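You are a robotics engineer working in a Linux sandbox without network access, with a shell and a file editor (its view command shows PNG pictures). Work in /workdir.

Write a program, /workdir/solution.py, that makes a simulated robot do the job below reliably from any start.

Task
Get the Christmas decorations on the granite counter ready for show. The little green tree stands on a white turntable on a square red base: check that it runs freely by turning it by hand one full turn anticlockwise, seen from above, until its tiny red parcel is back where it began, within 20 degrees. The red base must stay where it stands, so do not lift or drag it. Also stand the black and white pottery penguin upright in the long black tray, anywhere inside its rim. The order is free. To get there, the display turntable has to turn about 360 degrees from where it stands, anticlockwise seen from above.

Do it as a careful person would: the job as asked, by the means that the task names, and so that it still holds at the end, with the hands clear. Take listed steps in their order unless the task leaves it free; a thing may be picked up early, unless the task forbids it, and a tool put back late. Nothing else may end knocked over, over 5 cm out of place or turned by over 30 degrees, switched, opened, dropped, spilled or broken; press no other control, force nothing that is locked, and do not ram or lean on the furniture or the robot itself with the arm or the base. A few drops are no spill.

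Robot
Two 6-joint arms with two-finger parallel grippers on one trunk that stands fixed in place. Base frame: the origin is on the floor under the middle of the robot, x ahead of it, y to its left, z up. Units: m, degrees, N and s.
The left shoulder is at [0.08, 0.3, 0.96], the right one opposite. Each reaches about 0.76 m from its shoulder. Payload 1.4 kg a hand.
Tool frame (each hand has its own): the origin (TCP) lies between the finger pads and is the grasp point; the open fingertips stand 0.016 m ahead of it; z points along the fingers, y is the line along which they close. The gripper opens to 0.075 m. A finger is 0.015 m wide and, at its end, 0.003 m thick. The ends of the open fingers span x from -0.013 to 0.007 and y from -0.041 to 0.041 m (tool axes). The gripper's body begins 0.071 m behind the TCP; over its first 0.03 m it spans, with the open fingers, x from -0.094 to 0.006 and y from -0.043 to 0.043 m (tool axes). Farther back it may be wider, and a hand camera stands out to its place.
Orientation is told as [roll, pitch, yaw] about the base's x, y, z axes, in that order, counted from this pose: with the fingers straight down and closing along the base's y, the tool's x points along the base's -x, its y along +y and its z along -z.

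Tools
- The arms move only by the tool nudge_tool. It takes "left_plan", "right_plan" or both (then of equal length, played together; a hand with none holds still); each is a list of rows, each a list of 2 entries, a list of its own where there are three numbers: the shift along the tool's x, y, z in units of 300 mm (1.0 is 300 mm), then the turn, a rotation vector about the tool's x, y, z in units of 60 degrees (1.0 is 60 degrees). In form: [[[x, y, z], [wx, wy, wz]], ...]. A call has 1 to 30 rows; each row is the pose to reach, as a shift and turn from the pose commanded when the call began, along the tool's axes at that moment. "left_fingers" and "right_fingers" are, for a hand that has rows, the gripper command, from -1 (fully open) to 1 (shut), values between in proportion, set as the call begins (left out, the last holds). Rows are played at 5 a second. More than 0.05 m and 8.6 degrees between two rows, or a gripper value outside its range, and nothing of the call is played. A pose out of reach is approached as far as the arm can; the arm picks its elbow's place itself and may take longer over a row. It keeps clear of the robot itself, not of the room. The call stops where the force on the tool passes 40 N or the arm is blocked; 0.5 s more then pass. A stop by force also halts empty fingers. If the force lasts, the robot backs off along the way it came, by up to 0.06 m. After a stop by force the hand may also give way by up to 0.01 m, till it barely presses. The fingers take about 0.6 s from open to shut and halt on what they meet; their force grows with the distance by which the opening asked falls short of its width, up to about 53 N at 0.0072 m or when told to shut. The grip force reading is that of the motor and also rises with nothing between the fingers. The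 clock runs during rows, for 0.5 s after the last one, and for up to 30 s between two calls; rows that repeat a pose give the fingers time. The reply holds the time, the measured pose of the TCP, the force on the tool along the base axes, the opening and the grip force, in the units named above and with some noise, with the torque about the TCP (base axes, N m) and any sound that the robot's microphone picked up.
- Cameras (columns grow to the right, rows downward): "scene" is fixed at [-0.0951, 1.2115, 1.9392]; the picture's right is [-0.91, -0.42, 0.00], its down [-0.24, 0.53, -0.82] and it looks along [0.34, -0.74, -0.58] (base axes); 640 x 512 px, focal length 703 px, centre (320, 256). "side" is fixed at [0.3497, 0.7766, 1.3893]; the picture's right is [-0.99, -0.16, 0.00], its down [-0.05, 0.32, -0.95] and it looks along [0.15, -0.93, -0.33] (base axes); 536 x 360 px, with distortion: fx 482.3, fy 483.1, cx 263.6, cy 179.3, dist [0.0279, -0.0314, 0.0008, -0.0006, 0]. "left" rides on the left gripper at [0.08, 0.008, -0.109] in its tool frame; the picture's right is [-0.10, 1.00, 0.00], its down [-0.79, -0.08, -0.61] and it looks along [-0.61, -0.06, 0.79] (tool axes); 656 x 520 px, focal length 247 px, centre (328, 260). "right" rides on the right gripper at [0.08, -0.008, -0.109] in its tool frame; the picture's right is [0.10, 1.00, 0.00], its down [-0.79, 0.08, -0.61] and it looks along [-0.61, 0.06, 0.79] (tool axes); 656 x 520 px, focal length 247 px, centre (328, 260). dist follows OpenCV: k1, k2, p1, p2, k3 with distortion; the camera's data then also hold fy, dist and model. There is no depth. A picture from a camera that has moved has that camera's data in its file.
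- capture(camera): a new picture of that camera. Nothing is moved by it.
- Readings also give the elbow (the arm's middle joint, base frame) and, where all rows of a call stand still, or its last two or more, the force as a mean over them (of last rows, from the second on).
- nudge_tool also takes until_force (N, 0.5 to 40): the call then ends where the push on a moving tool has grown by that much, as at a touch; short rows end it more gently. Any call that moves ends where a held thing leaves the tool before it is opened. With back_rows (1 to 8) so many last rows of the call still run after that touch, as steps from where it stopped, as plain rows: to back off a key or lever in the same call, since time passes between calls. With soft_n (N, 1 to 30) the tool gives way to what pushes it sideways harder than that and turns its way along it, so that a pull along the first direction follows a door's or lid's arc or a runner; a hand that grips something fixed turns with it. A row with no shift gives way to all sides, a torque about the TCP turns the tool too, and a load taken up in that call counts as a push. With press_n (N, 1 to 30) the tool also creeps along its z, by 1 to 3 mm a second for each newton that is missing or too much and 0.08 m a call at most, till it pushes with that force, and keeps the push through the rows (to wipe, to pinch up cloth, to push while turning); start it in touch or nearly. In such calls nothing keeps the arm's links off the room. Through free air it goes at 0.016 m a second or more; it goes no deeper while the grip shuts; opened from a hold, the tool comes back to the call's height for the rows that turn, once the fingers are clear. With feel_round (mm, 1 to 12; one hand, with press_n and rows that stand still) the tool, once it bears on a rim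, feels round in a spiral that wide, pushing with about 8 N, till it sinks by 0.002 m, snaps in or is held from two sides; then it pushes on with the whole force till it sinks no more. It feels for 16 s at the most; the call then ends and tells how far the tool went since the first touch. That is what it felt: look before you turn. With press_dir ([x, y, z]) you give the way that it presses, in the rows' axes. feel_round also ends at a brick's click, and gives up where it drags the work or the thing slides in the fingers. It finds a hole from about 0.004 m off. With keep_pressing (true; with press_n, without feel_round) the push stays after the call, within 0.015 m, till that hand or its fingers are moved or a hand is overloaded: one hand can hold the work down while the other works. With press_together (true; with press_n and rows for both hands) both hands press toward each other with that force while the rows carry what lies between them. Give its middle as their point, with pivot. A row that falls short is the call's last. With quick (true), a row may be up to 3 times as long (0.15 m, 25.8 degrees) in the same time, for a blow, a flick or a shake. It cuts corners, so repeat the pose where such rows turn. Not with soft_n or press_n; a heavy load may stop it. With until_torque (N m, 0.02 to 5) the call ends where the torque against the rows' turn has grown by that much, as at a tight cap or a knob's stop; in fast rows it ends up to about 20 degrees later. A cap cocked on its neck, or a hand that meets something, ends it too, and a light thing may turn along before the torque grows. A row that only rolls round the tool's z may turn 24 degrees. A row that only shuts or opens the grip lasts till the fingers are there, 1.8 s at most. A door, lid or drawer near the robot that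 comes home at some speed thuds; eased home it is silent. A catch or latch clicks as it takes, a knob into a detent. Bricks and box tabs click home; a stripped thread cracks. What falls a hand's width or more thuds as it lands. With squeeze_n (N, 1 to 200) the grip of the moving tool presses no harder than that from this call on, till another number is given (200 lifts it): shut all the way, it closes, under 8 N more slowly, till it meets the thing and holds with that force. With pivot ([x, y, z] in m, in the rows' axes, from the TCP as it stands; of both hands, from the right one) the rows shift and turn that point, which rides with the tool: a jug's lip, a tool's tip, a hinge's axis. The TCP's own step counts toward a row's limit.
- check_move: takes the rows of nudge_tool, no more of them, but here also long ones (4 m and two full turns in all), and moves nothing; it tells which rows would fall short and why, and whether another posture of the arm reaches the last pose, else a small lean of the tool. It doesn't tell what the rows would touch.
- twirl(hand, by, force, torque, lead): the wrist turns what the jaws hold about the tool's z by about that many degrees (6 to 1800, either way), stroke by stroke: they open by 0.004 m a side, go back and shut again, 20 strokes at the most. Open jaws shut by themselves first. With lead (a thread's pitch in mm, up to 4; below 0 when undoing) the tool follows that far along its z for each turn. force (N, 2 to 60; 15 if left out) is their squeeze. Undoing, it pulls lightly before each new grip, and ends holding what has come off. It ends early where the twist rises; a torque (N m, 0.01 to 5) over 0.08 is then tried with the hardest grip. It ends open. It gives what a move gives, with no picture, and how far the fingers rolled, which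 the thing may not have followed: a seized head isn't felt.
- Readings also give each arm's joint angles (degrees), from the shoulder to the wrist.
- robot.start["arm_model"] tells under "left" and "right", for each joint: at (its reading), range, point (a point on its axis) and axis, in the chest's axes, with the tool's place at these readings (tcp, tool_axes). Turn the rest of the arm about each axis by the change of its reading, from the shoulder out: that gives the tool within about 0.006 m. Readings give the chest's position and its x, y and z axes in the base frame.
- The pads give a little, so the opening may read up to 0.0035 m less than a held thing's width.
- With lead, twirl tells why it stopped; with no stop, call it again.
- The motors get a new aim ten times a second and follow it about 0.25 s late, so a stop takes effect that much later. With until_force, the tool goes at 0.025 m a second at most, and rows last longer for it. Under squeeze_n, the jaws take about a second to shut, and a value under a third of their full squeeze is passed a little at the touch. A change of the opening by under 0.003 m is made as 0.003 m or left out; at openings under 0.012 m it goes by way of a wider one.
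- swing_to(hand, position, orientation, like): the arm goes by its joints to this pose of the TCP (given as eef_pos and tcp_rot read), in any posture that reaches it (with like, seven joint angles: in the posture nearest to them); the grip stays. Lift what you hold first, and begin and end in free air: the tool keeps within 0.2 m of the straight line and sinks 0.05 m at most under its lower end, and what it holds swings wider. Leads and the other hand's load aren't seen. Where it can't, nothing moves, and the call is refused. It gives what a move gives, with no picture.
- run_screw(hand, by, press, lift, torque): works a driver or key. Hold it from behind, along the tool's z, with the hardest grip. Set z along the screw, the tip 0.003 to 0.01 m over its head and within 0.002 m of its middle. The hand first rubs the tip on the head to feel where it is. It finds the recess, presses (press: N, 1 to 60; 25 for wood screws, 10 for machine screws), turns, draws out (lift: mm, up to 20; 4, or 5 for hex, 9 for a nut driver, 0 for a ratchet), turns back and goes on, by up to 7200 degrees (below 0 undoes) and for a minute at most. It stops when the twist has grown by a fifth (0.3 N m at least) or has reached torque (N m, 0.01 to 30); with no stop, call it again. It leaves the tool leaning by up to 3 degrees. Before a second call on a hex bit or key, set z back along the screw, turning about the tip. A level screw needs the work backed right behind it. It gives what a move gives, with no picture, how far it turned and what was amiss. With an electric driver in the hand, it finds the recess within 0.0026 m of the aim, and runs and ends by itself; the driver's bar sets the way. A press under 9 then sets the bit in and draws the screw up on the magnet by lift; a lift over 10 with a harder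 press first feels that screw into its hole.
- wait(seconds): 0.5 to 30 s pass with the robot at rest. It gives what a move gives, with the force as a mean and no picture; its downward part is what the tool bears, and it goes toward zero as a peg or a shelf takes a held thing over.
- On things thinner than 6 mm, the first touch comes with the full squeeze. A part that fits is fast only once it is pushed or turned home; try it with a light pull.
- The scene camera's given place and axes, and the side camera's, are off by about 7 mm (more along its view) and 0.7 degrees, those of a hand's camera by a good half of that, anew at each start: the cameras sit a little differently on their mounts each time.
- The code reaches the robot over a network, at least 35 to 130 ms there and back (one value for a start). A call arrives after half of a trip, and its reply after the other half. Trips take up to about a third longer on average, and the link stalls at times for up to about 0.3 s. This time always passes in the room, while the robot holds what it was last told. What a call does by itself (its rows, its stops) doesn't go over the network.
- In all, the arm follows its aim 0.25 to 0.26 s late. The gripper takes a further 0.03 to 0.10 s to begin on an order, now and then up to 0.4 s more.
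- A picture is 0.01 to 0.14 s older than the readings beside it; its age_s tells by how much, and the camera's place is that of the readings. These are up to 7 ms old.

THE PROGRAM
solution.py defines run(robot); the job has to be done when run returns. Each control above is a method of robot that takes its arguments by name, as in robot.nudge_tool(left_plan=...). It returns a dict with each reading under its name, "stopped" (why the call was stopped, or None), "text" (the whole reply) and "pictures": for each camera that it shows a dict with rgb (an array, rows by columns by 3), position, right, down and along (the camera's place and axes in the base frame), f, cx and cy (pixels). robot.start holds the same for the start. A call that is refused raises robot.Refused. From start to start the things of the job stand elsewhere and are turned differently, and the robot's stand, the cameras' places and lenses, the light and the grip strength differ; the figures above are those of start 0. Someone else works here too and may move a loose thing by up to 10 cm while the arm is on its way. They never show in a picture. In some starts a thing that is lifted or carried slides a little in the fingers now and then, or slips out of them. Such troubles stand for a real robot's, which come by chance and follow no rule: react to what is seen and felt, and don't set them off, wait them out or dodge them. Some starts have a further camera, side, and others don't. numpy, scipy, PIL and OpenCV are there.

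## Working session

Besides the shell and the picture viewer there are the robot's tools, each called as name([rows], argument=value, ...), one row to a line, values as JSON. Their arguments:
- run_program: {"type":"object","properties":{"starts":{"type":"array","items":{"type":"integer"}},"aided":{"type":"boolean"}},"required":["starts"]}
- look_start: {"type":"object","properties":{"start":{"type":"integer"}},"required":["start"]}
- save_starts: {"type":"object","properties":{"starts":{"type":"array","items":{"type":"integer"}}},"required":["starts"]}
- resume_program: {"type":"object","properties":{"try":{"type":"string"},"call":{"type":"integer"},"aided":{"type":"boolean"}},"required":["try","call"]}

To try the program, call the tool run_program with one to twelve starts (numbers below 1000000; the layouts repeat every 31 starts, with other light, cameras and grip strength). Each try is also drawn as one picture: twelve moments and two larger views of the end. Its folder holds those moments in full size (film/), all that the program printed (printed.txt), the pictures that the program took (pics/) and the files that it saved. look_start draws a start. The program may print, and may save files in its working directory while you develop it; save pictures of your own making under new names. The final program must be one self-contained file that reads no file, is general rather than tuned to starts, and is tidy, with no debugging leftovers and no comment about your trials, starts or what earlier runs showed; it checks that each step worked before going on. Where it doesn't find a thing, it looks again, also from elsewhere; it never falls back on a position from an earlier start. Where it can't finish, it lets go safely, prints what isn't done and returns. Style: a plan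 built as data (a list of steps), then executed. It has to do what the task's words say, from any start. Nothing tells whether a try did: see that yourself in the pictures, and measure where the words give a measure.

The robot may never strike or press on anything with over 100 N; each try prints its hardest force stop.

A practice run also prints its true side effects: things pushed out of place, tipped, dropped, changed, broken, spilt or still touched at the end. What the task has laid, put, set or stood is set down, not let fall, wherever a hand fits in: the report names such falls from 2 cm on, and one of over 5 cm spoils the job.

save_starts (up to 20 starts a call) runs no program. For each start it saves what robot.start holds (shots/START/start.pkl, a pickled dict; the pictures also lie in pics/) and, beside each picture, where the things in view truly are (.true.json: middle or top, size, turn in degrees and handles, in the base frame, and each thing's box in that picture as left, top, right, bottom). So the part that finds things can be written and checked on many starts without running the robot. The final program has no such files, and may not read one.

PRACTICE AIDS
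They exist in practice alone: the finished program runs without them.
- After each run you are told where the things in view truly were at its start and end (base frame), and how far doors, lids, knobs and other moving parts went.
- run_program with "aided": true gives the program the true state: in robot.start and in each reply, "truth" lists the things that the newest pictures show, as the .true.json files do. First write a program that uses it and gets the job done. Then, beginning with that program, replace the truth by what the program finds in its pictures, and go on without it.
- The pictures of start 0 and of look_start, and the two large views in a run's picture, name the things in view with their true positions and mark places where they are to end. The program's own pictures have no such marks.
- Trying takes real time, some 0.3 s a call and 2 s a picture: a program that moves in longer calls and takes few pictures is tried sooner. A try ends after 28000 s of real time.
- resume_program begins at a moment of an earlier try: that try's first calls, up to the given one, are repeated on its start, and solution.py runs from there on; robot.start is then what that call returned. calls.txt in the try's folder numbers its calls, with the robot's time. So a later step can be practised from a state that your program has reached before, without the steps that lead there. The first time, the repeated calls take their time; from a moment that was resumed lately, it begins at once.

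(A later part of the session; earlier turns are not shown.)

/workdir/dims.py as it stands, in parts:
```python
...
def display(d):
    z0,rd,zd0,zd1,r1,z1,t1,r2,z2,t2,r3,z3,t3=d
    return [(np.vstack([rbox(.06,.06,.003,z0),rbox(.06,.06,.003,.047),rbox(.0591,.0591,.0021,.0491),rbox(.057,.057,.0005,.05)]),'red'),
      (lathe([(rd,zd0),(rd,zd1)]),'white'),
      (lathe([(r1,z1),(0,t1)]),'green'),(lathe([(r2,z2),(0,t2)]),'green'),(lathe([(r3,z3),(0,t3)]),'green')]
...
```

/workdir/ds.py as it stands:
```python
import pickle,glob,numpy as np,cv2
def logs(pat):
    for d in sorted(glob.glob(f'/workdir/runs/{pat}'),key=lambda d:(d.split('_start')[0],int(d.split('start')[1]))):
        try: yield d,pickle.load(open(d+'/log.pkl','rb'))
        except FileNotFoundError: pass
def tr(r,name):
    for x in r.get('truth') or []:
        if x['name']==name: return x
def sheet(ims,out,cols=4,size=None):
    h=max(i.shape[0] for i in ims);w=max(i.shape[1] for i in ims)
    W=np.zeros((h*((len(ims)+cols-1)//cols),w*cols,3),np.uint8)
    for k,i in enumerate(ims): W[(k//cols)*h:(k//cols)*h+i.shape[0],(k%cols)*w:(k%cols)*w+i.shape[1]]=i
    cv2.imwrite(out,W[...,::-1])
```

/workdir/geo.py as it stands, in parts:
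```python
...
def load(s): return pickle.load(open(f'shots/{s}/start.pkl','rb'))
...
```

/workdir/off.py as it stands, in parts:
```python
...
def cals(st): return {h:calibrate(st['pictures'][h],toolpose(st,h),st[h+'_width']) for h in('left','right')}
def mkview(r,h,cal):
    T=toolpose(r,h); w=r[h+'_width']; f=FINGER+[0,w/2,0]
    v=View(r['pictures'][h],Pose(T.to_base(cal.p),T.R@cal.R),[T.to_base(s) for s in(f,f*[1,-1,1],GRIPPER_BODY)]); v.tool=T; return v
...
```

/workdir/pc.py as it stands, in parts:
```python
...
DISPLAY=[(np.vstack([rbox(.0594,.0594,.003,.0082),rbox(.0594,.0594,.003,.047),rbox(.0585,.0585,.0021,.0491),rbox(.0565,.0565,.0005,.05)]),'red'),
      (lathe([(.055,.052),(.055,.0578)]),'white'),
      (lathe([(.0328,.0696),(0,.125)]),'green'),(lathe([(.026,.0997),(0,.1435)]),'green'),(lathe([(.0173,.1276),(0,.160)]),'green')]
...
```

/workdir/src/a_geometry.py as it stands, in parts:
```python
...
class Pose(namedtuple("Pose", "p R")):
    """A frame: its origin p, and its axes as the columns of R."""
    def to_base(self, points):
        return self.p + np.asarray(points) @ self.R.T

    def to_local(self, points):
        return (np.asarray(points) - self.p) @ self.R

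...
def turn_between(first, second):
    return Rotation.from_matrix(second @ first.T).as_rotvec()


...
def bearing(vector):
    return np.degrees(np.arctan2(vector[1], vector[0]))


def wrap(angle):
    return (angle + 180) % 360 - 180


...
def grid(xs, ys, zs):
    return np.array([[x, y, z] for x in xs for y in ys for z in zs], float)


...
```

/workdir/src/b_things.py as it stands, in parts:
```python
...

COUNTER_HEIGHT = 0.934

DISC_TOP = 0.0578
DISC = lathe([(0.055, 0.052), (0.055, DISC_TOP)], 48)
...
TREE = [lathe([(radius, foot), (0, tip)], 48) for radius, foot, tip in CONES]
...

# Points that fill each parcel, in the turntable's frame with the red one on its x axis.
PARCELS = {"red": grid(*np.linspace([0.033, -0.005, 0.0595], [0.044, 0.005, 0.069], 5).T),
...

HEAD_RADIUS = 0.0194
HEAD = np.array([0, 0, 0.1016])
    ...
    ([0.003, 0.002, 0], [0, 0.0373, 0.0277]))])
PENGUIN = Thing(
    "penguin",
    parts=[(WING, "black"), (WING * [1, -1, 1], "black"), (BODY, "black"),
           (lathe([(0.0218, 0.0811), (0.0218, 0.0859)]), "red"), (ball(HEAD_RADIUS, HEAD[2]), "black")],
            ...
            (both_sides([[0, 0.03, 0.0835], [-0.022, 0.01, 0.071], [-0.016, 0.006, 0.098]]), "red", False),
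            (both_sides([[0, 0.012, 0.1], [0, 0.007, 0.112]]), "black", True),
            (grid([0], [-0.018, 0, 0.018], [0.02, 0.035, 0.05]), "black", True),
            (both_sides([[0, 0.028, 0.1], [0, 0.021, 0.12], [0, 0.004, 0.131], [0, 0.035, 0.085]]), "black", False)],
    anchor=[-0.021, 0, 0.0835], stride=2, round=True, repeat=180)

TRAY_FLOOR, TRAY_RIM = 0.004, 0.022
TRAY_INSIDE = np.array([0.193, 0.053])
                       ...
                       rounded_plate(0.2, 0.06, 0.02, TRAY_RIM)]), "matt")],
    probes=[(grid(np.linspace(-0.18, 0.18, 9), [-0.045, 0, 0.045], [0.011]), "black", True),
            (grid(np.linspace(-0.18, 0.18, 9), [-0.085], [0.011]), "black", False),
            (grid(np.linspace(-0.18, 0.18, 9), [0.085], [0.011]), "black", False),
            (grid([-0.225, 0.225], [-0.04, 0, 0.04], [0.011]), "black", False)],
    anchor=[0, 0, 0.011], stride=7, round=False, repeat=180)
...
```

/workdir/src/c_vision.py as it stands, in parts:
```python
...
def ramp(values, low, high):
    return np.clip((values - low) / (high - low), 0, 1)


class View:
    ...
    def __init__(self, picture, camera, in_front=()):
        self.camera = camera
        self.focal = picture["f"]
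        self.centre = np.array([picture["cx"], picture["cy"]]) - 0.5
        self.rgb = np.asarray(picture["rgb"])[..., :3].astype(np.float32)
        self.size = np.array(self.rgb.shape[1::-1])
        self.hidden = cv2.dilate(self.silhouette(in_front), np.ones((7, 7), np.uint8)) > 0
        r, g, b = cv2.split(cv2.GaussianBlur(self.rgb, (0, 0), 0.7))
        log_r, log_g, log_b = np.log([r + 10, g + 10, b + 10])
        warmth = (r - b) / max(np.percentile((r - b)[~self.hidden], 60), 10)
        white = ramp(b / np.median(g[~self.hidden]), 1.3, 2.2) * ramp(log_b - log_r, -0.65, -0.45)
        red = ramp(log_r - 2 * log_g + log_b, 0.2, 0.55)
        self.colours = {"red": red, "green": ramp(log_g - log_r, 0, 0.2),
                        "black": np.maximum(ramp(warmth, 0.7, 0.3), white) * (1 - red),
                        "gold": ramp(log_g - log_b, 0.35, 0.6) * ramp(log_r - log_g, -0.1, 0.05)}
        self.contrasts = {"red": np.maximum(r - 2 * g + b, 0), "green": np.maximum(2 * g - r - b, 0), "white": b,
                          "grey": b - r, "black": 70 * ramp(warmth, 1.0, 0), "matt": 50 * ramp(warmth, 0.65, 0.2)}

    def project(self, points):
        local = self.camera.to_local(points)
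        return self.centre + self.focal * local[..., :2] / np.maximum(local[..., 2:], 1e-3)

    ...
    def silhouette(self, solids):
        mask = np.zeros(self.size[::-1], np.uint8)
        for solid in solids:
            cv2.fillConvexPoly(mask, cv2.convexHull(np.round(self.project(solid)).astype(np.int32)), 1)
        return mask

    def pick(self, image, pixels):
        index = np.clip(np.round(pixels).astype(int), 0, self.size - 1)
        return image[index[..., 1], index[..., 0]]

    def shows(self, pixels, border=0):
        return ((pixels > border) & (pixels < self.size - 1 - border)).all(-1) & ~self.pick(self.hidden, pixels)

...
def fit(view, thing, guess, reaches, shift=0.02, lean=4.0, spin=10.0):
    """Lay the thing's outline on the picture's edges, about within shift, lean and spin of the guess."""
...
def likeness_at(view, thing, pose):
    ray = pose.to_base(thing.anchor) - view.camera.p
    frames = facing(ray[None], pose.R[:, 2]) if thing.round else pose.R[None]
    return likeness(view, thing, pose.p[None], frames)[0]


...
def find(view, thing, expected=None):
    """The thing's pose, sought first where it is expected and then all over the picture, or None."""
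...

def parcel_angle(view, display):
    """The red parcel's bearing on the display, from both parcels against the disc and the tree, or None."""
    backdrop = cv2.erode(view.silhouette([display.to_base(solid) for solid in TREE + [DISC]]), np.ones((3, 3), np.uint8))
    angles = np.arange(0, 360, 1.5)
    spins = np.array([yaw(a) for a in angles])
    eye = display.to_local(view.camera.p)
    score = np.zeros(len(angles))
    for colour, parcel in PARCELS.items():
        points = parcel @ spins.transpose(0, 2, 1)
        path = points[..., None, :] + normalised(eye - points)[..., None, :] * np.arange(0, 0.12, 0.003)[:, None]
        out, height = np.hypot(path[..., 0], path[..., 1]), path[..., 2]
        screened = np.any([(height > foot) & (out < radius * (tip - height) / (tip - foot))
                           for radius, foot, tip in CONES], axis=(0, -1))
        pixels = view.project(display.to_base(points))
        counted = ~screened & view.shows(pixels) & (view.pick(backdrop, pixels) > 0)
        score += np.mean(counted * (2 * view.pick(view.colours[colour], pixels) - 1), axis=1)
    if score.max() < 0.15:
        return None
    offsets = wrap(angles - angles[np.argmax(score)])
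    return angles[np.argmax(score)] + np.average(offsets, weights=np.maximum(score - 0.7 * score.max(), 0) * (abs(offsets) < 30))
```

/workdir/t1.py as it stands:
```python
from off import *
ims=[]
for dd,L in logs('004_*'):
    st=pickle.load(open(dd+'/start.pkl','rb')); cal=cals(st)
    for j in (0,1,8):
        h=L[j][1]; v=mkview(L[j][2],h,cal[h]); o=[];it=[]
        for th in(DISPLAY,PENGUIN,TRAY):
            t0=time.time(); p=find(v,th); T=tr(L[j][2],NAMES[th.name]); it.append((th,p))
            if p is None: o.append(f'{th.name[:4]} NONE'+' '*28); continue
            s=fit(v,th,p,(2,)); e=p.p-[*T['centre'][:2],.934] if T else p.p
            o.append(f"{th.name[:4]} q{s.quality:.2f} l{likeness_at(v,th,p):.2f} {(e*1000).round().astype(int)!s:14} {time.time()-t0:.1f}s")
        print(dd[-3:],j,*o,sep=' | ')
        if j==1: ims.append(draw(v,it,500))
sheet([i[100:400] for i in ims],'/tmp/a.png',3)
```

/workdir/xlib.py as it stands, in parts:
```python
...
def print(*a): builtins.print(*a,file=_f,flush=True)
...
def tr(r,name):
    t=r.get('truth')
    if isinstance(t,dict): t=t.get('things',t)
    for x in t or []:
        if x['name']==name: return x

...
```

View /tmp/a.png

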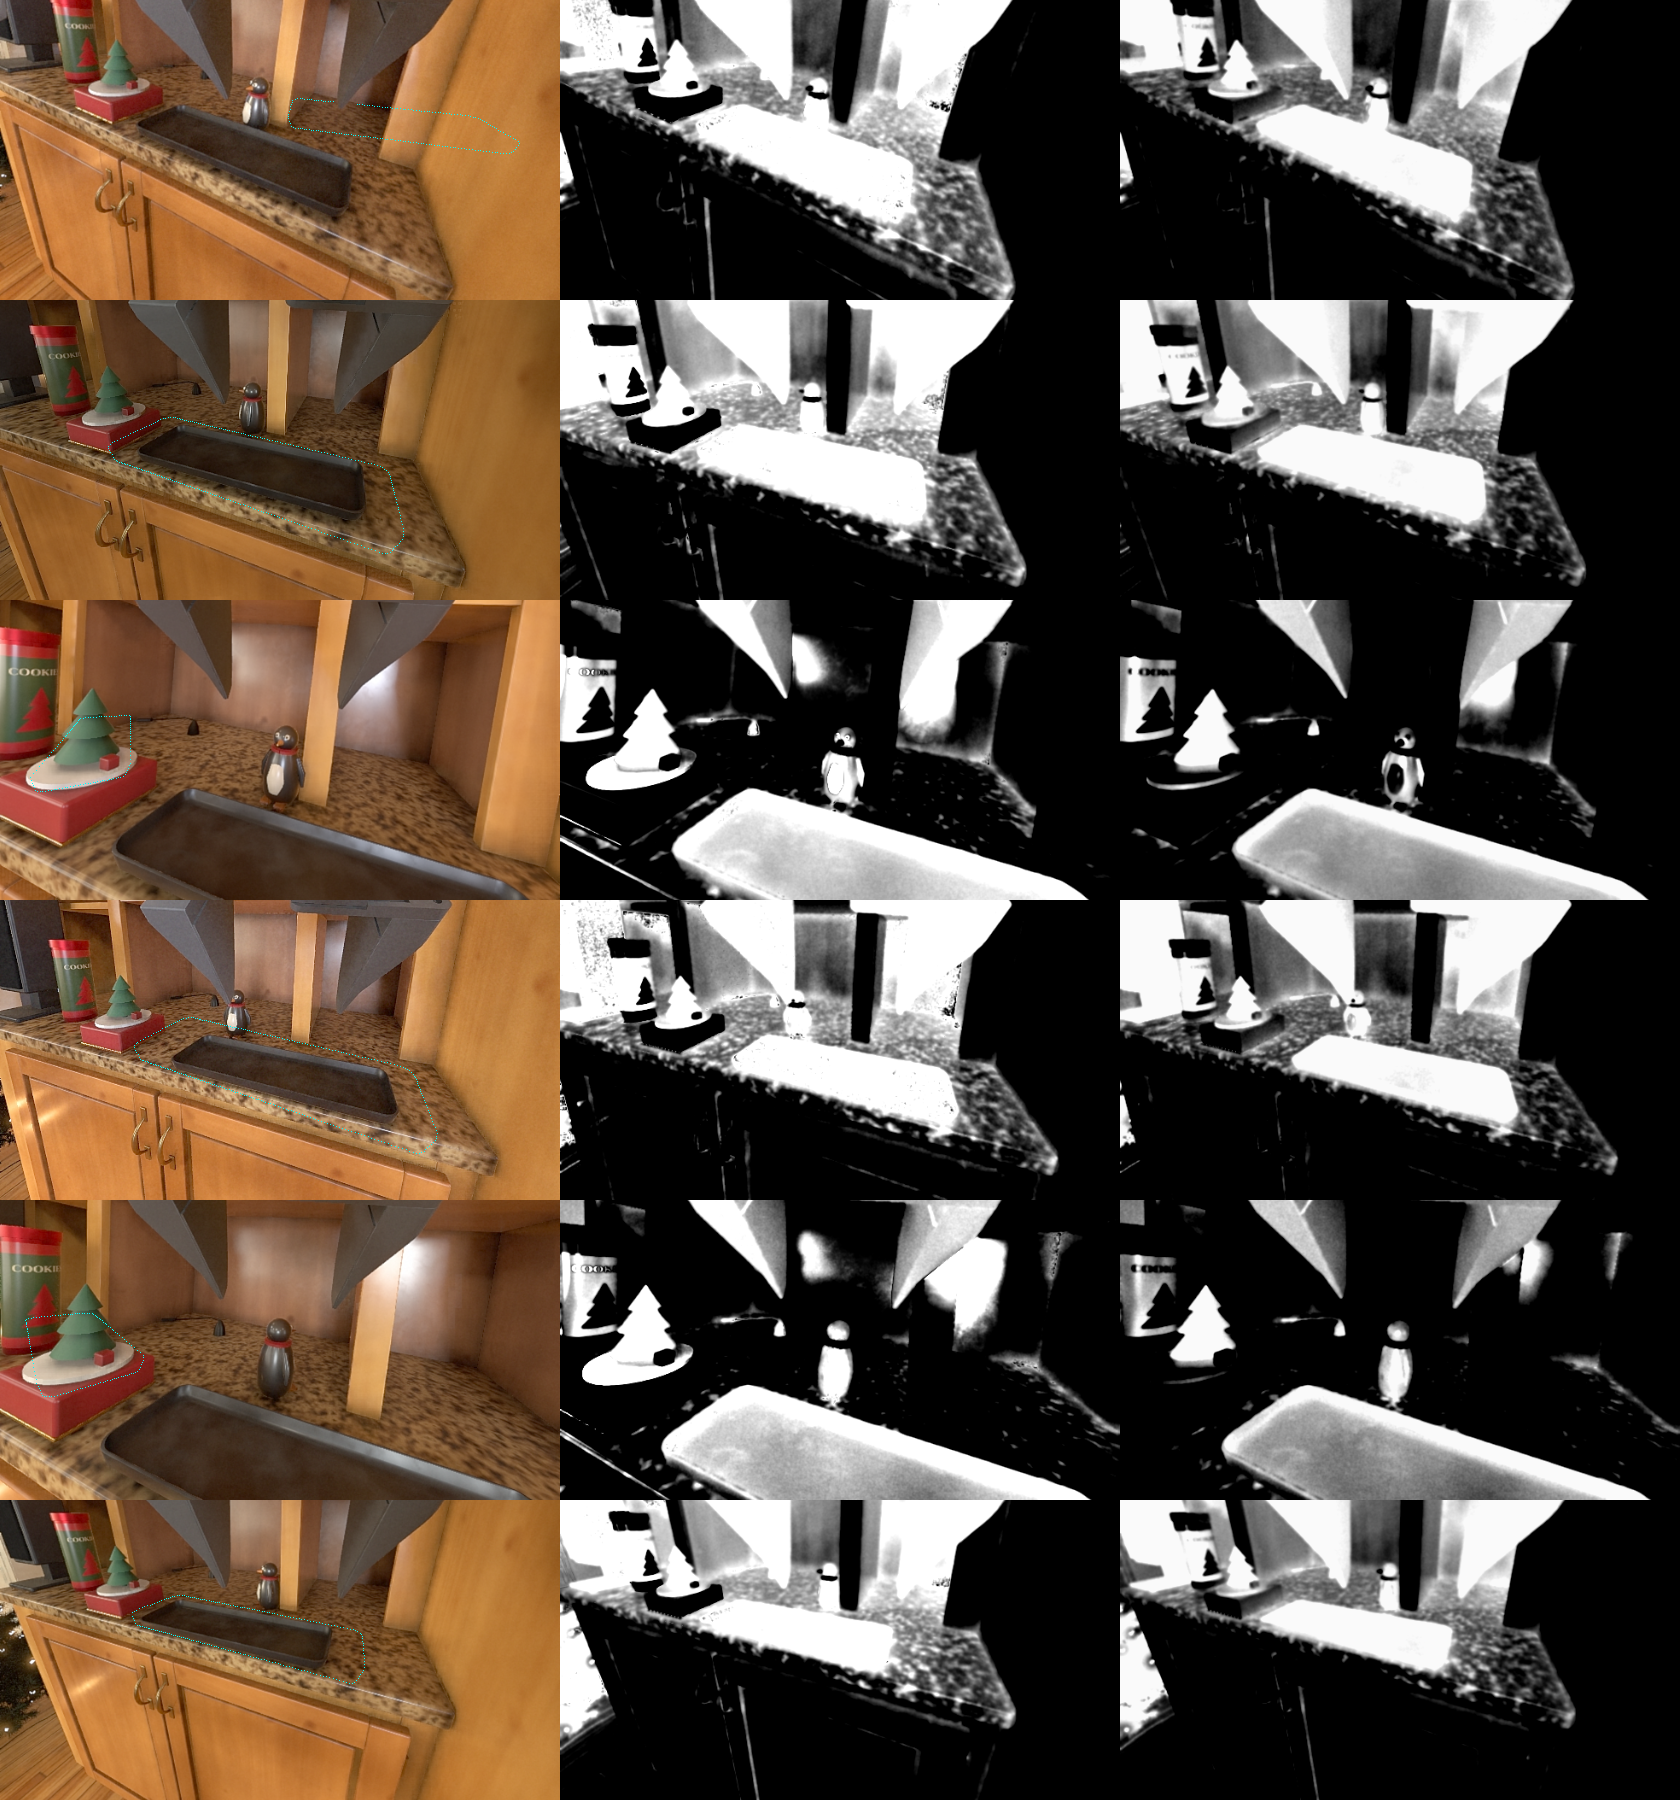

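```bash
cd /workdir && python - <<'E'
import re
s=open('src/c_vision.py').read()
a=s.index('        warmth = (r - b)'); b=s.index('    def project')
s=s[:a]+'''        granite = self.project(COUNTER_TOP)
        granite = granite[self.shows(granite)]
        warmth = r - b
        warmth = warmth / max(np.percentile(self.pick(warmth, granite) if len(granite) > 30 else warmth, 60), 10)
        white = ramp(b / np.median(g[~self.hidden]), 1.3, 2.2) * ramp(log_b - log_r, -0.65, -0.45)
        red, green = ramp(log_r - 2 * log_g + log_b, 0.2, 0.55), ramp(log_g - log_r, 0, 0.2)
        black = ramp(warmth, 0.85, 0.5) * (1 - green)
        self.colours = {"red": red, "green": green, "black": black, "pied": np.maximum(black, white) * (1 - red),
                        "gold": ramp(log_g - log_b, 0.35, 0.6) * ramp(log_r - log_g, -0.1, 0.05)}
        self.contrasts = {"red": np.maximum(r - 2 * g + b, 0), "green": np.maximum(2 * g - r - b, 0), "white": b,
                          "grey": b - r, "glossy": 70 * ramp(warmth, 1.3, 0), "black": 40 * ramp(warmth, 0.95, 0.35)}

'''+s[b:]
open('src/c_vision.py','w').write(s)
s=open('src/b_things.py').read()
s=s.replace('COUNTER_HEIGHT = 0.934\n','COUNTER_HEIGHT = 0.934\nCOUNTER_TOP = grid(np.linspace(0.58, 0.8, 16), np.linspace(-0.3, 0.5, 60), [COUNTER_HEIGHT])\n')
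a=s.index('PENGUIN = Thing'); b=s.index('TRAY_FLOOR')
p=s[a:b].replace('"black", True','"pied", True').replace('"black", False','"pied", False').replace('"black")','"glossy")')
s=s[:a]+p+s[b:]
s=s.replace('"matt")','"black")')
s=s.replace('''    probes=[(grid(np.linspace(-0.18, 0.18, 9), [-0.045, 0, 0.045], [0.011]), "black", True),
            (grid(np.linspace(-0.18, 0.18, 9), [-0.085], [0.011]), "black", False),
            (grid(np.linspace(-0.18, 0.18, 9), [0.085], [0.011]), "black", False),
            (grid([-0.225, 0.225], [-0.04, 0, 0.04], [0.011]), "black", False)],''','''    probes=[(grid(np.linspace(-0.15, 0.15, 5), [-0.025, 0.025], [0.011]), "black", True),
            (grid(np.linspace(-0.18, 0.18, 7), [-0.05, 0.05], [0.011]), "black", True),
            (grid([-0.185, 0.185], [-0.04, 0, 0.04], [0.011]), "black", True),
            (grid(np.linspace(-0.18, 0.18, 9), [-0.09], [0.011]), "black", False),
            (grid(np.linspace(-0.18, 0.18, 9), [0.09], [0.011]), "black", False),
            (grid([-0.23, 0.23], [-0.04, 0, 0.04], [0.011]), "black", False)],''')
open('src/b_things.py','w').write(s)
E
python t1.py
```

```text
rt1 | 0 | tree q0.98 l1.00 [-2  4 -5]     0.4s | peng q0.83 l0.91 [ 14  -5 -14]  0.7s | tray q0.73 l0.71 [-9  5 -1]     0.6s
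rt1 | 1 | tree q0.94 l0.90 [25 18 41]     0.3s | peng q0.51 l0.82 [61 24 -6]     0.3s | tray q0.88 l0.69 [ 7 12 17]     0.6s
rt1 | 8 | tree q0.95 l0.79 [11 20 40]     0.3s | peng q0.61 l0.79 [10 18 10]     0.5s | tray q0.56 l0.39 [ 1 49 18]     1.5s
rt3 | 0 | tree q0.97 l0.82 [-4  0 -9]     0.3s | peng q0.93 l0.78 [  6 -13 -24]  0.5s | tray q0.85 l0.76 [ -7   0 -15]  1.0s
rt3 | 1 | tree q0.95 l0.98 [30 11  8]     0.3s | peng q0.74 l0.77 [26 -2  6]     0.5s | tray q0.80 l0.74 [14 -3  9]     0.7s
rt3 | 8 | tree q0.92 l0.92 [19 10 13]     0.3s | peng q0.76 l0.89 [15  8  9]     0.6s | tray q0.76 l0.46 [ 9 13 12]     1.9s
rt5 | 0 | tree q0.97 l1.00 [-4  1 -9]     0.2s | peng q0.53 l0.72 [ 73 -52 -42]  0.4s | tray q0.89 l0.85 [ 7 -4 -6]     0.5s
rt5 | 1 | tree q0.96 l0.91 [-4  3 -8]     0.2s | peng q0.94 l0.90 [ 8  6 -6]     0.3s | tray q0.92 l0.82 [ 2  0 -1]     0.7s
rt5 | 8 | tree q0.95 l0.95 [-1 -1 -5]     0.3s | peng q0.94 l0.69 [-1 -2  1]     0.6s | tray q0.60 l0.31 [ 33  35 -24]  1.2s
rt7 | 0 | tree q0.97 l0.55 [  1 -11   5]  0.2s | peng q0.97 l0.78 [ 17 -28   6]  0.3s | tray q0.85 l0.36 [-21   8  24]  0.6s
rt7 | 1 | tree q0.97 l0.37 [7 7 9]        0.2s | peng q0.94 l0.68 [22  5 -6]     0.4s | tray q0.91 l0.82 [ 3  5 -1]     0.7s
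rt7 | 8 | tree q0.97 l0.63 [ 7  5 12]     0.2s | peng q0.90 l0.86 [14  5  1]     0.6s | tray q0.70 l0.32 [ 23  21 -12]  1.4s
rt8 | 0 | tree q0.98 l1.00 [7 0 7]        0.2s | peng q0.93 l0.95 [10 -1  3]     0.5s | tray q0.80 l0.83 [ 7 10  6]     0.7s
rt8 | 1 | tree q0.96 l0.70 [-11   5 -11]  0.2s | peng q0.95 l0.98 [15 18  4]     0.3s | tray q0.80 l0.81 [0 2 7]        0.5s
rt8 | 8 | tree q0.94 l0.96 [ -3  -9 -14]  0.2s | peng q0.89 l0.96 [ 4 -2 11]     0.4s | tray q0.81 l0.40 [13 -9  2]     1.3s
t11 | 0 | tree q0.98 l0.53 [17  2 12]     0.2s | peng q0.85 l0.43 [39  1 18]     0.4s | tray q0.86 l0.34 [38 -1 22]     0.6s
t11 | 1 | tree q0.98 l0.63 [-4  1 -8]     0.2s | peng q0.83 l0.83 [ 2  1 -4]     0.4s | tray q0.87 l0.76 [ 6  0 -1]     0.8s
t11 | 8 | tree q0.97 l0.57 [ -3  -5 -10]  0.2s | peng q0.72 l0.80 [ 2 -5 -5]     0.5s | tray q0.93 l0.20 [ 7  5 -6]     1.1s
t13 | 0 | tree q0.96 l0.95 [-1  1 -5]     0.2s | peng NONE                             | tray q0.86 l0.75 [  0  -3 -12]  0.5s
t13 | 1 | tree q0.97 l0.97 [-27   1 -37]  0.2s | peng q0.95 l0.46 [  5  16 -46]  0.3s | tray q0.96 l1.00 [ -7  -3 -23]  0.6s
t13 | 8 | tree q0.97 l0.90 [-26   3 -38]  0.2s | peng q0.94 l0.46 [  3  15 -44]  0.3s | tray q0.93 l1.00 [ -8  -3 -23]  0.6s
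t14 | 0 | tree q0.98 l0.90 [-14  -5 -25]  0.2s | peng q0.93 l0.93 [-20  -6 -33]  0.4s | tray q0.74 l0.75 [ -8   9 -32]  0.8s
t14 | 1 | tree q0.84 l0.89 [24 27 39]     0.2s | peng q1.00 l0.79 [20 17 39]     0.3s | tray q0.92 l0.93 [15 12 36]     0.4s
t14 | 8 | tree q0.77 l0.75 [17 31 37]     0.2s | peng q0.93 l0.88 [ 6 15 36]     0.4s | tray q0.90 l0.49 [15 17 27]     1.4s
t16 | 0 | tree q0.98 l1.00 [2 4 0]        0.2s | peng q0.84 l0.30 [ 29  -5 -18]  0.4s | tray q0.84 l0.80 [  5   1 -10]  0.6s
t16 | 1 | tree q0.95 l0.83 [6 7 4]        0.2s | peng NONE                             | tray q0.88 l0.68 [9 2 8]        0.4s
t16 | 8 | tree q0.94 l0.97 [5 6 9]        0.2s | peng q0.82 l1.00 [ 9 10 11]     0.4s | tray q0.82 l0.21 [19 45  0]     1.1s
t20 | 0 | tree q0.96 l0.37 [ 13 -14  23]  0.2s | peng q0.96 l0.96 [ 31 -22  37]  0.4s | tray q0.89 l0.37 [ 22 -13  43]  0.8s
t20 | 1 | tree q0.98 l0.60 [ 5 11 15]     0.2s | peng q0.92 l1.00 [ 9 14  7]     0.3s | tray q0.92 l0.82 [ 6 11  7]     0.7s
t20 | 8 | tree q0.97 l0.67 [ 4  6 14]     0.2s | peng q0.94 l0.91 [ 1  7 11]     0.5s | tray q0.92 l0.24 [14  8  4]     1.2s
t26 | 0 | tree q0.97 l0.82 [ -3   1 -16]  0.3s | peng q0.70 l0.65 [-15 -10 -36]  0.6s | tray q0.87 l0.80 [-12   0 -29]  0.8s
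t26 | 1 | tree q0.94 l0.82 [28 -2  9]     0.3s | peng q0.91 l0.92 [41 -2 20]     0.5s | tray q0.91 l0.79 [22 -7 18]     0.6s
t26 | 8 | tree q0.93 l0.80 [34  6 26]     0.3s | peng q0.76 l0.75 [23 -3 39]     0.6s | tray q0.92 l0.50 [19  4 34]     1.8s
t30 | 0 | tree q0.97 l1.00 [7 0 8]        0.3s | peng q0.77 l0.86 [ 29 -23   0]  0.6s | tray q0.72 l0.62 [15 -9  3]     0.7s
t30 | 1 | tree q0.96 l0.80 [12 -1 -4]     0.3s | peng q0.86 l0.87 [  9  -7 -17]  0.6s | tray q0.89 l0.78 [ 1 -4 -7]     0.8s
t30 | 8 | tree q0.95 l0.88 [11  1  1]     0.3s | peng q0.82 l0.81 [  4  -1 -13]  0.5s | tray q0.77 l0.41 [ 3  0 -6]     1.3s
```

View /tmp/a.png

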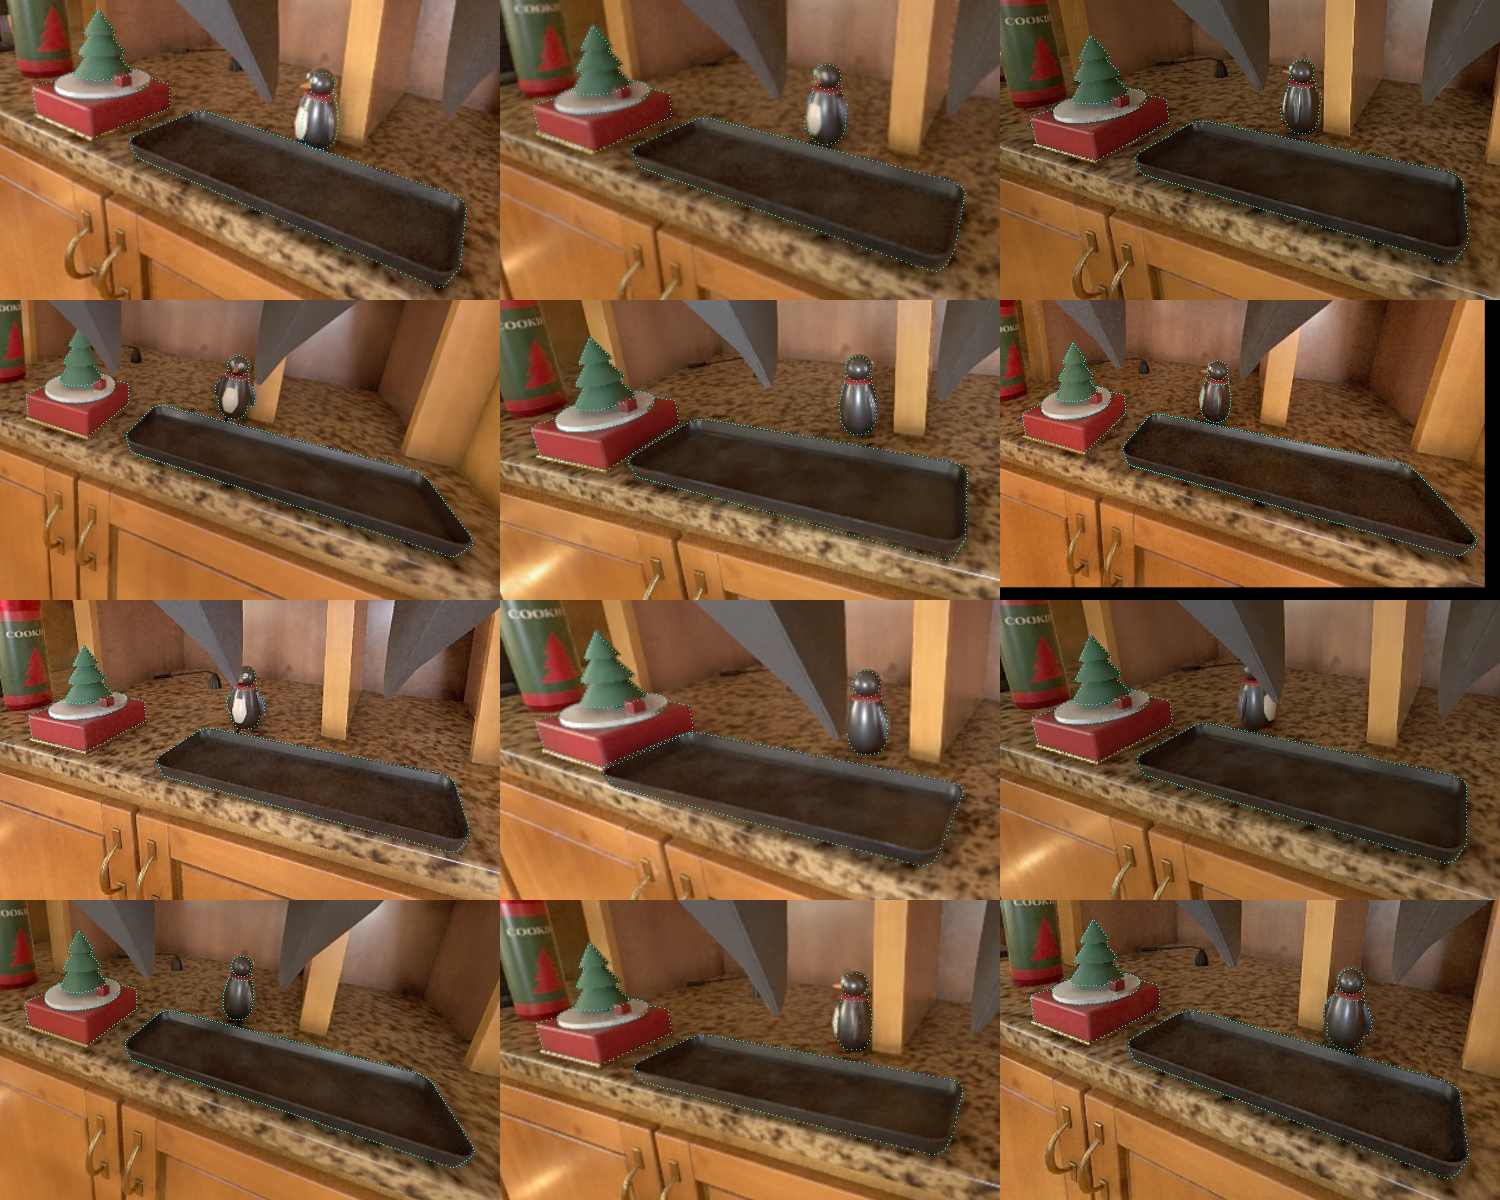

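```bash
cd /workdir && sed -i 's/"glossy": 70 \* ramp(warmth, 1.3, 0), /"glossy": np.maximum(70 * ramp(warmth, 1.3, 0), 50 * white),\n                          /' src/c_vision.py && cat > t3.py <<'E'
from off import *
def truepose(T,pen=False):
    R=yaw(T['yaw']); p=np.r_[T['centre'][:2],.934]
    if pen: p=p+R@[0,.0035,0]
    return Pose(p,R)
E=[]
for dd,L in logs('004_*'):
    st=pickle.load(open(dd+'/start.pkl','rb')); cal=cals(st); o=[]
    for j in (0,1):
        h=L[j][1]; v=mkview(L[j][2],h,cal[h]); p=find(v,PENGUIN); t=find(v,TRAY)
        if p is None: continue
        if t.R[1,0]>0: t=Pose(t.p,t.R@yaw(180))
        TP=truepose(tr(st,'pottery penguin'),1); TT=truepose(tr(st,'long black tray')); true=TT.to_local(TP.p)
        e0=t.to_local(p.p)-true
        eye=t.to_local(v.camera.p); s=t.to_local(p.to_base([0,0,.0835])); k=(.0835-eye[2])/(s[2]-eye[2]); g=eye+k*(s-eye)-[0,0,.0835]
        e1=g-true
        f=fit(v,PENGUIN,Pose(t.to_base(g),t.R@yaw(bearing(t.R.T@p.R[:,0]))),(4,3,2,2),shift=(.02,.02,.001),lean=1); e2=t.to_local(f.pose.p)-true
        print(dd[-3:],j,(e0*1000).round(),(e1*1000).round(),(e2*1000).round(),np.degrees(turn_between(TT.R,t.R)).round(1))
dd,L=list(logs('005_*'))[0]
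st=pickle.load(open(dd+'/start.pkl','rb')); cal=cals(st); d=None
for e in L:
    if e[1]!='left': continue
    v=mkview(e[2],'left',cal['left']); d=find(v,DISPLAY,d); d=Pose(d.p,d.R@yaw(-90*round(bearing(d.R[:,0])/90))); t0=time.time(); a=parcel_angle(v,d); T=tr(e[2],'display turntable')['now']
    print(e[0],T,a and round(wrap(a+90-T),1),round(likeness_at(v,DISPLAY,d),2),round(time.time()-t0,2),end=' | ')
E
python t3.py
```

```text
rt1 0 [ 12.  20. -18.] [-21. -13.   0.] [-17. -10.  -1.] [ 1.5 -2.1  1.6]
rt1 1 [-14.  21.  -9.] [-4. -2. -0.] [-2. -5. -0.] [ 4.6  0.6 -3. ]
rt3 0 [10. 10. -4.] [ 1. -2. -0.] [ 2. -1. -0.] [ 1.1  2.3 -0.8]
rt3 1 [-8. 15. -5.] [-3. -1.  0.] [-2. -0. -0.] [ 0.4 -0.6 -2. ]
rt5 0 [ 85. 137. -48.] [1. 0. 0.] [-3. -1.  0.] [-0.4  2.4  1.9]
rt5 1 [-7.  8. -5.] [-3. -3.  0.] [-2. -3. -0.] [-1.   0.4  1.1]
rt7 0 [ 37.  35. -18.] [-17. -17.  -0.] [-14. -14.  -1.] [-0.2 -0.1  1. ]
rt7 1 [-2. 15. -7.] [-2. -5.  0.] [-1.  1. -1.] [ 2.1  0.2 -0.7]
rt8 0 [17. 13. -6.] [ 6. -2.  0.] [ 7. -1. -1.] [-0.1 -0.8 -0.5]
rt8 1 [ -9.  16. -12.] [ 1. -8.  0.] [-1. -5. -0.] [-3.8 -2.4  1.7]
t11 0 [ 1.  5. -1.] [-1.  1.  0.] [-1.  1.  0.] [-1.9 -0.3  3.1]
t11 1 [-4.  0. -1.] [-3. -2. -0.] [-3. -1. -0.] [-1.3  0.9  1.7]
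t13 1 [-325.  286.   -8.] [-314.  263.    0.] [-315.  267.    0.] [  -6.2   -2.6 -176.8]
t14 0 [ 77. 274.  -4.] [ 79. 272.   0.] [ 77. 271.   0.] [  0.3   8.3 173. ]
t14 1 [ 72. 286.  -3.] [ 74. 279.   0.] [ 74. 281.  -0.] [ -4.2  -1.8 178.9]
t16 0 [ 14.  31. -13.] [-2. -2.  0.] [-1. -3. -0.] [ 1.6  0.9 -0.2]
t20 0 [16. 13. -3.] [9. 5. 0.] [8. 5. 0.] [-3.5 -0.2  1.9]
t20 1 [-2.  5. -3.] [-1. -0.  0.] [-0. -0.  0.] [ 1.3 -0.3 -0.3]
t26 0 [20. 21. -7.] [1. 0. 0.] [ 0. -2. -0.] [ 1.8  3.2 -2.8]
t26 1 [-16.  20.  -4.] [-8.  6. -0.] [-7.  2.  0.] [-1.6 -2.2 -1.8]
t30 0 [12. 19. -9.] [-6.  2.  0.] [-3.  4. -0.] [-0.4 -2.4 -1.1]
t30 1 [-1. 12. -5.] [ 0. -1.  0.] [ 1.  2. -0.] [ 0.4  2.1 -2. ]
far 0.0 -6.6 0.7 0.21 | hover 0.0 -9.5 0.46 0.12 | hover 0.0 -8.8 0.44 0.13 | down 0.0 -9.1 0.33 0.13 | arc 4 -0.0 -1.7 0.16 0.12 | arc 4 -0.0 2.5 0.39 0.13 | up -0.0 -6.5 0.52 0.13 | hover -0.0 -9.2 0.49 0.12 | hover -0.0 -9.5 0.46 0.13 | down -0.9 -8.4 0.39 0.13 | arc 8 16.2 -2.0 0.16 0.13 | arc 8 22.2 1.0 0.39 0.13 | up 22.2 -8.7 0.62 0.19 | hover 22.2 2.6 0.49 0.12 | hover 22.2 None 0.42 0.12 | down 22.1 -2.5 0.39 0.12 | arc 12 49.7 2.3 0.16 0.12 | arc 12 62.7 -6.4 0.39 0.12 | up 62.7 3.3 0.52 0.12 | hover 62.7 -3.6 0.46 0.12 | hover 62.7 3.8 0.42 0.12 | down 61.7 None 0.39 0.12 | arc 16 92.9 -3.7 0.2 0.13 | arc 16 143.4 0.9 0.46 0.12 | up 143.4 -0.3 0.58 0.13 | hover 143.4 -0.5 0.51 0.12 | hover 143.4 -0.4 0.39 0.15 | down 142.7 -1.2 0.39 0.12 | arc 8 164.9 -0.5 0.16 0.13 | arc 8 214.5 4.0 0.39 0.16 | up 214.5 0.2 0.52 0.17 | 
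```

```bash
cd /workdir && python - <<'E'
s=open('src/c_vision.py').read()
a=s.index('def parcel_angle')
s=s[:a]+'''def parcel_angle(view, display):
    """The red parcel's bearing on the display, from both parcels against the disc and the tree, or None."""
    tree = view.silhouette([display.to_base(cone) for cone in TREE]) > 0
    backdrop = cv2.erode(view.silhouette([display.to_base(DISC)]) | tree, np.ones((3, 3), np.uint8)) & ~view.hidden
    eye = display.to_local(view.camera.p)
    angles = np.arange(0, 360, 1.5)
    score = np.zeros(len(angles))
    for colour, parcel in PARCELS.items():
        before = (backdrop * (2 * view.colours[colour] - 1)).astype(np.float32)
        behind = before * ~tree
        for k, angle in enumerate(angles):
            corners = parcel @ yaw(angle).T
            middle = corners.mean(0)
            evidence = before if (eye - middle)[:2] @ middle[:2] > 0 else behind
            mask = view.silhouette([display.to_base(corners)])
            score[k] += cv2.mean(evidence, mask)[0] * cv2.countNonZero(mask)
    if score.max() < 0.15 * (0.012 * view.focal / np.linalg.norm(eye)) ** 2:
        return None
    best = angles[np.argmax(score)]
    offsets = wrap(angles - best)
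    return best + np.average(offsets, weights=np.maximum(score - 0.8 * score.max(), 0) * (abs(offsets) < 30))


'''
open('src/c_vision.py','w').write(s)
s=open('src/b_things.py').read()
a=s.index('# Points that fill each'); b=s.index('HEAD_RADIUS')
s=s[:a]+'''# The parcels' corners, in the turntable's frame with the red one on its x axis.
PARCELS = {"red": grid([0.0315, 0.045], [-0.006, 0.006], [DISC_TOP, 0.0695]),
           "gold": grid([-0.028, -0.018], [0.030, 0.040], [DISC_TOP, 0.0665])}

'''+s[b:]
open('src/b_things.py','w').write(s)
E
python t3.py | tail -1
```

```text
far 0.0 1.3 0.7 0.15 | hover 0.0 -0.4 0.46 0.11 | hover 0.0 0.4 0.44 0.11 | down 0.0 -1.1 0.33 0.12 | arc 4 -0.0 0.4 0.16 0.11 | arc 4 -0.0 1.6 0.39 0.12 | up -0.0 3.0 0.52 0.12 | hover -0.0 -0.6 0.49 0.12 | hover -0.0 -0.2 0.46 0.11 | down -0.9 -0.4 0.39 0.13 | arc 8 16.2 -1.0 0.16 0.11 | arc 8 22.2 -1.3 0.39 0.16 | up 22.2 0.3 0.62 0.17 | hover 22.2 0.6 0.49 0.11 | hover 22.2 None 0.42 0.11 | down 22.1 -0.3 0.39 0.1 | arc 12 49.7 -2.8 0.16 0.12 | arc 12 62.7 -6.0 0.39 0.17 | up 62.7 -2.9 0.52 0.17 | hover 62.7 -5.0 0.46 0.17 | hover 62.7 -2.8 0.42 0.17 | down 61.7 None 0.39 0.17 | arc 16 92.9 -3.6 0.2 0.17 | arc 16 143.4 -0.8 0.46 0.12 | up 143.4 -0.3 0.58 0.16 | hover 143.4 -0.9 0.51 0.14 | hover 143.4 -0.4 0.39 0.17 | down 142.7 -1.0 0.39 0.17 | arc 8 164.9 -0.8 0.16 0.18 | arc 8 214.5 -1.8 0.39 0.16 | up 214.5 0.4 0.52 0.17 | 
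```

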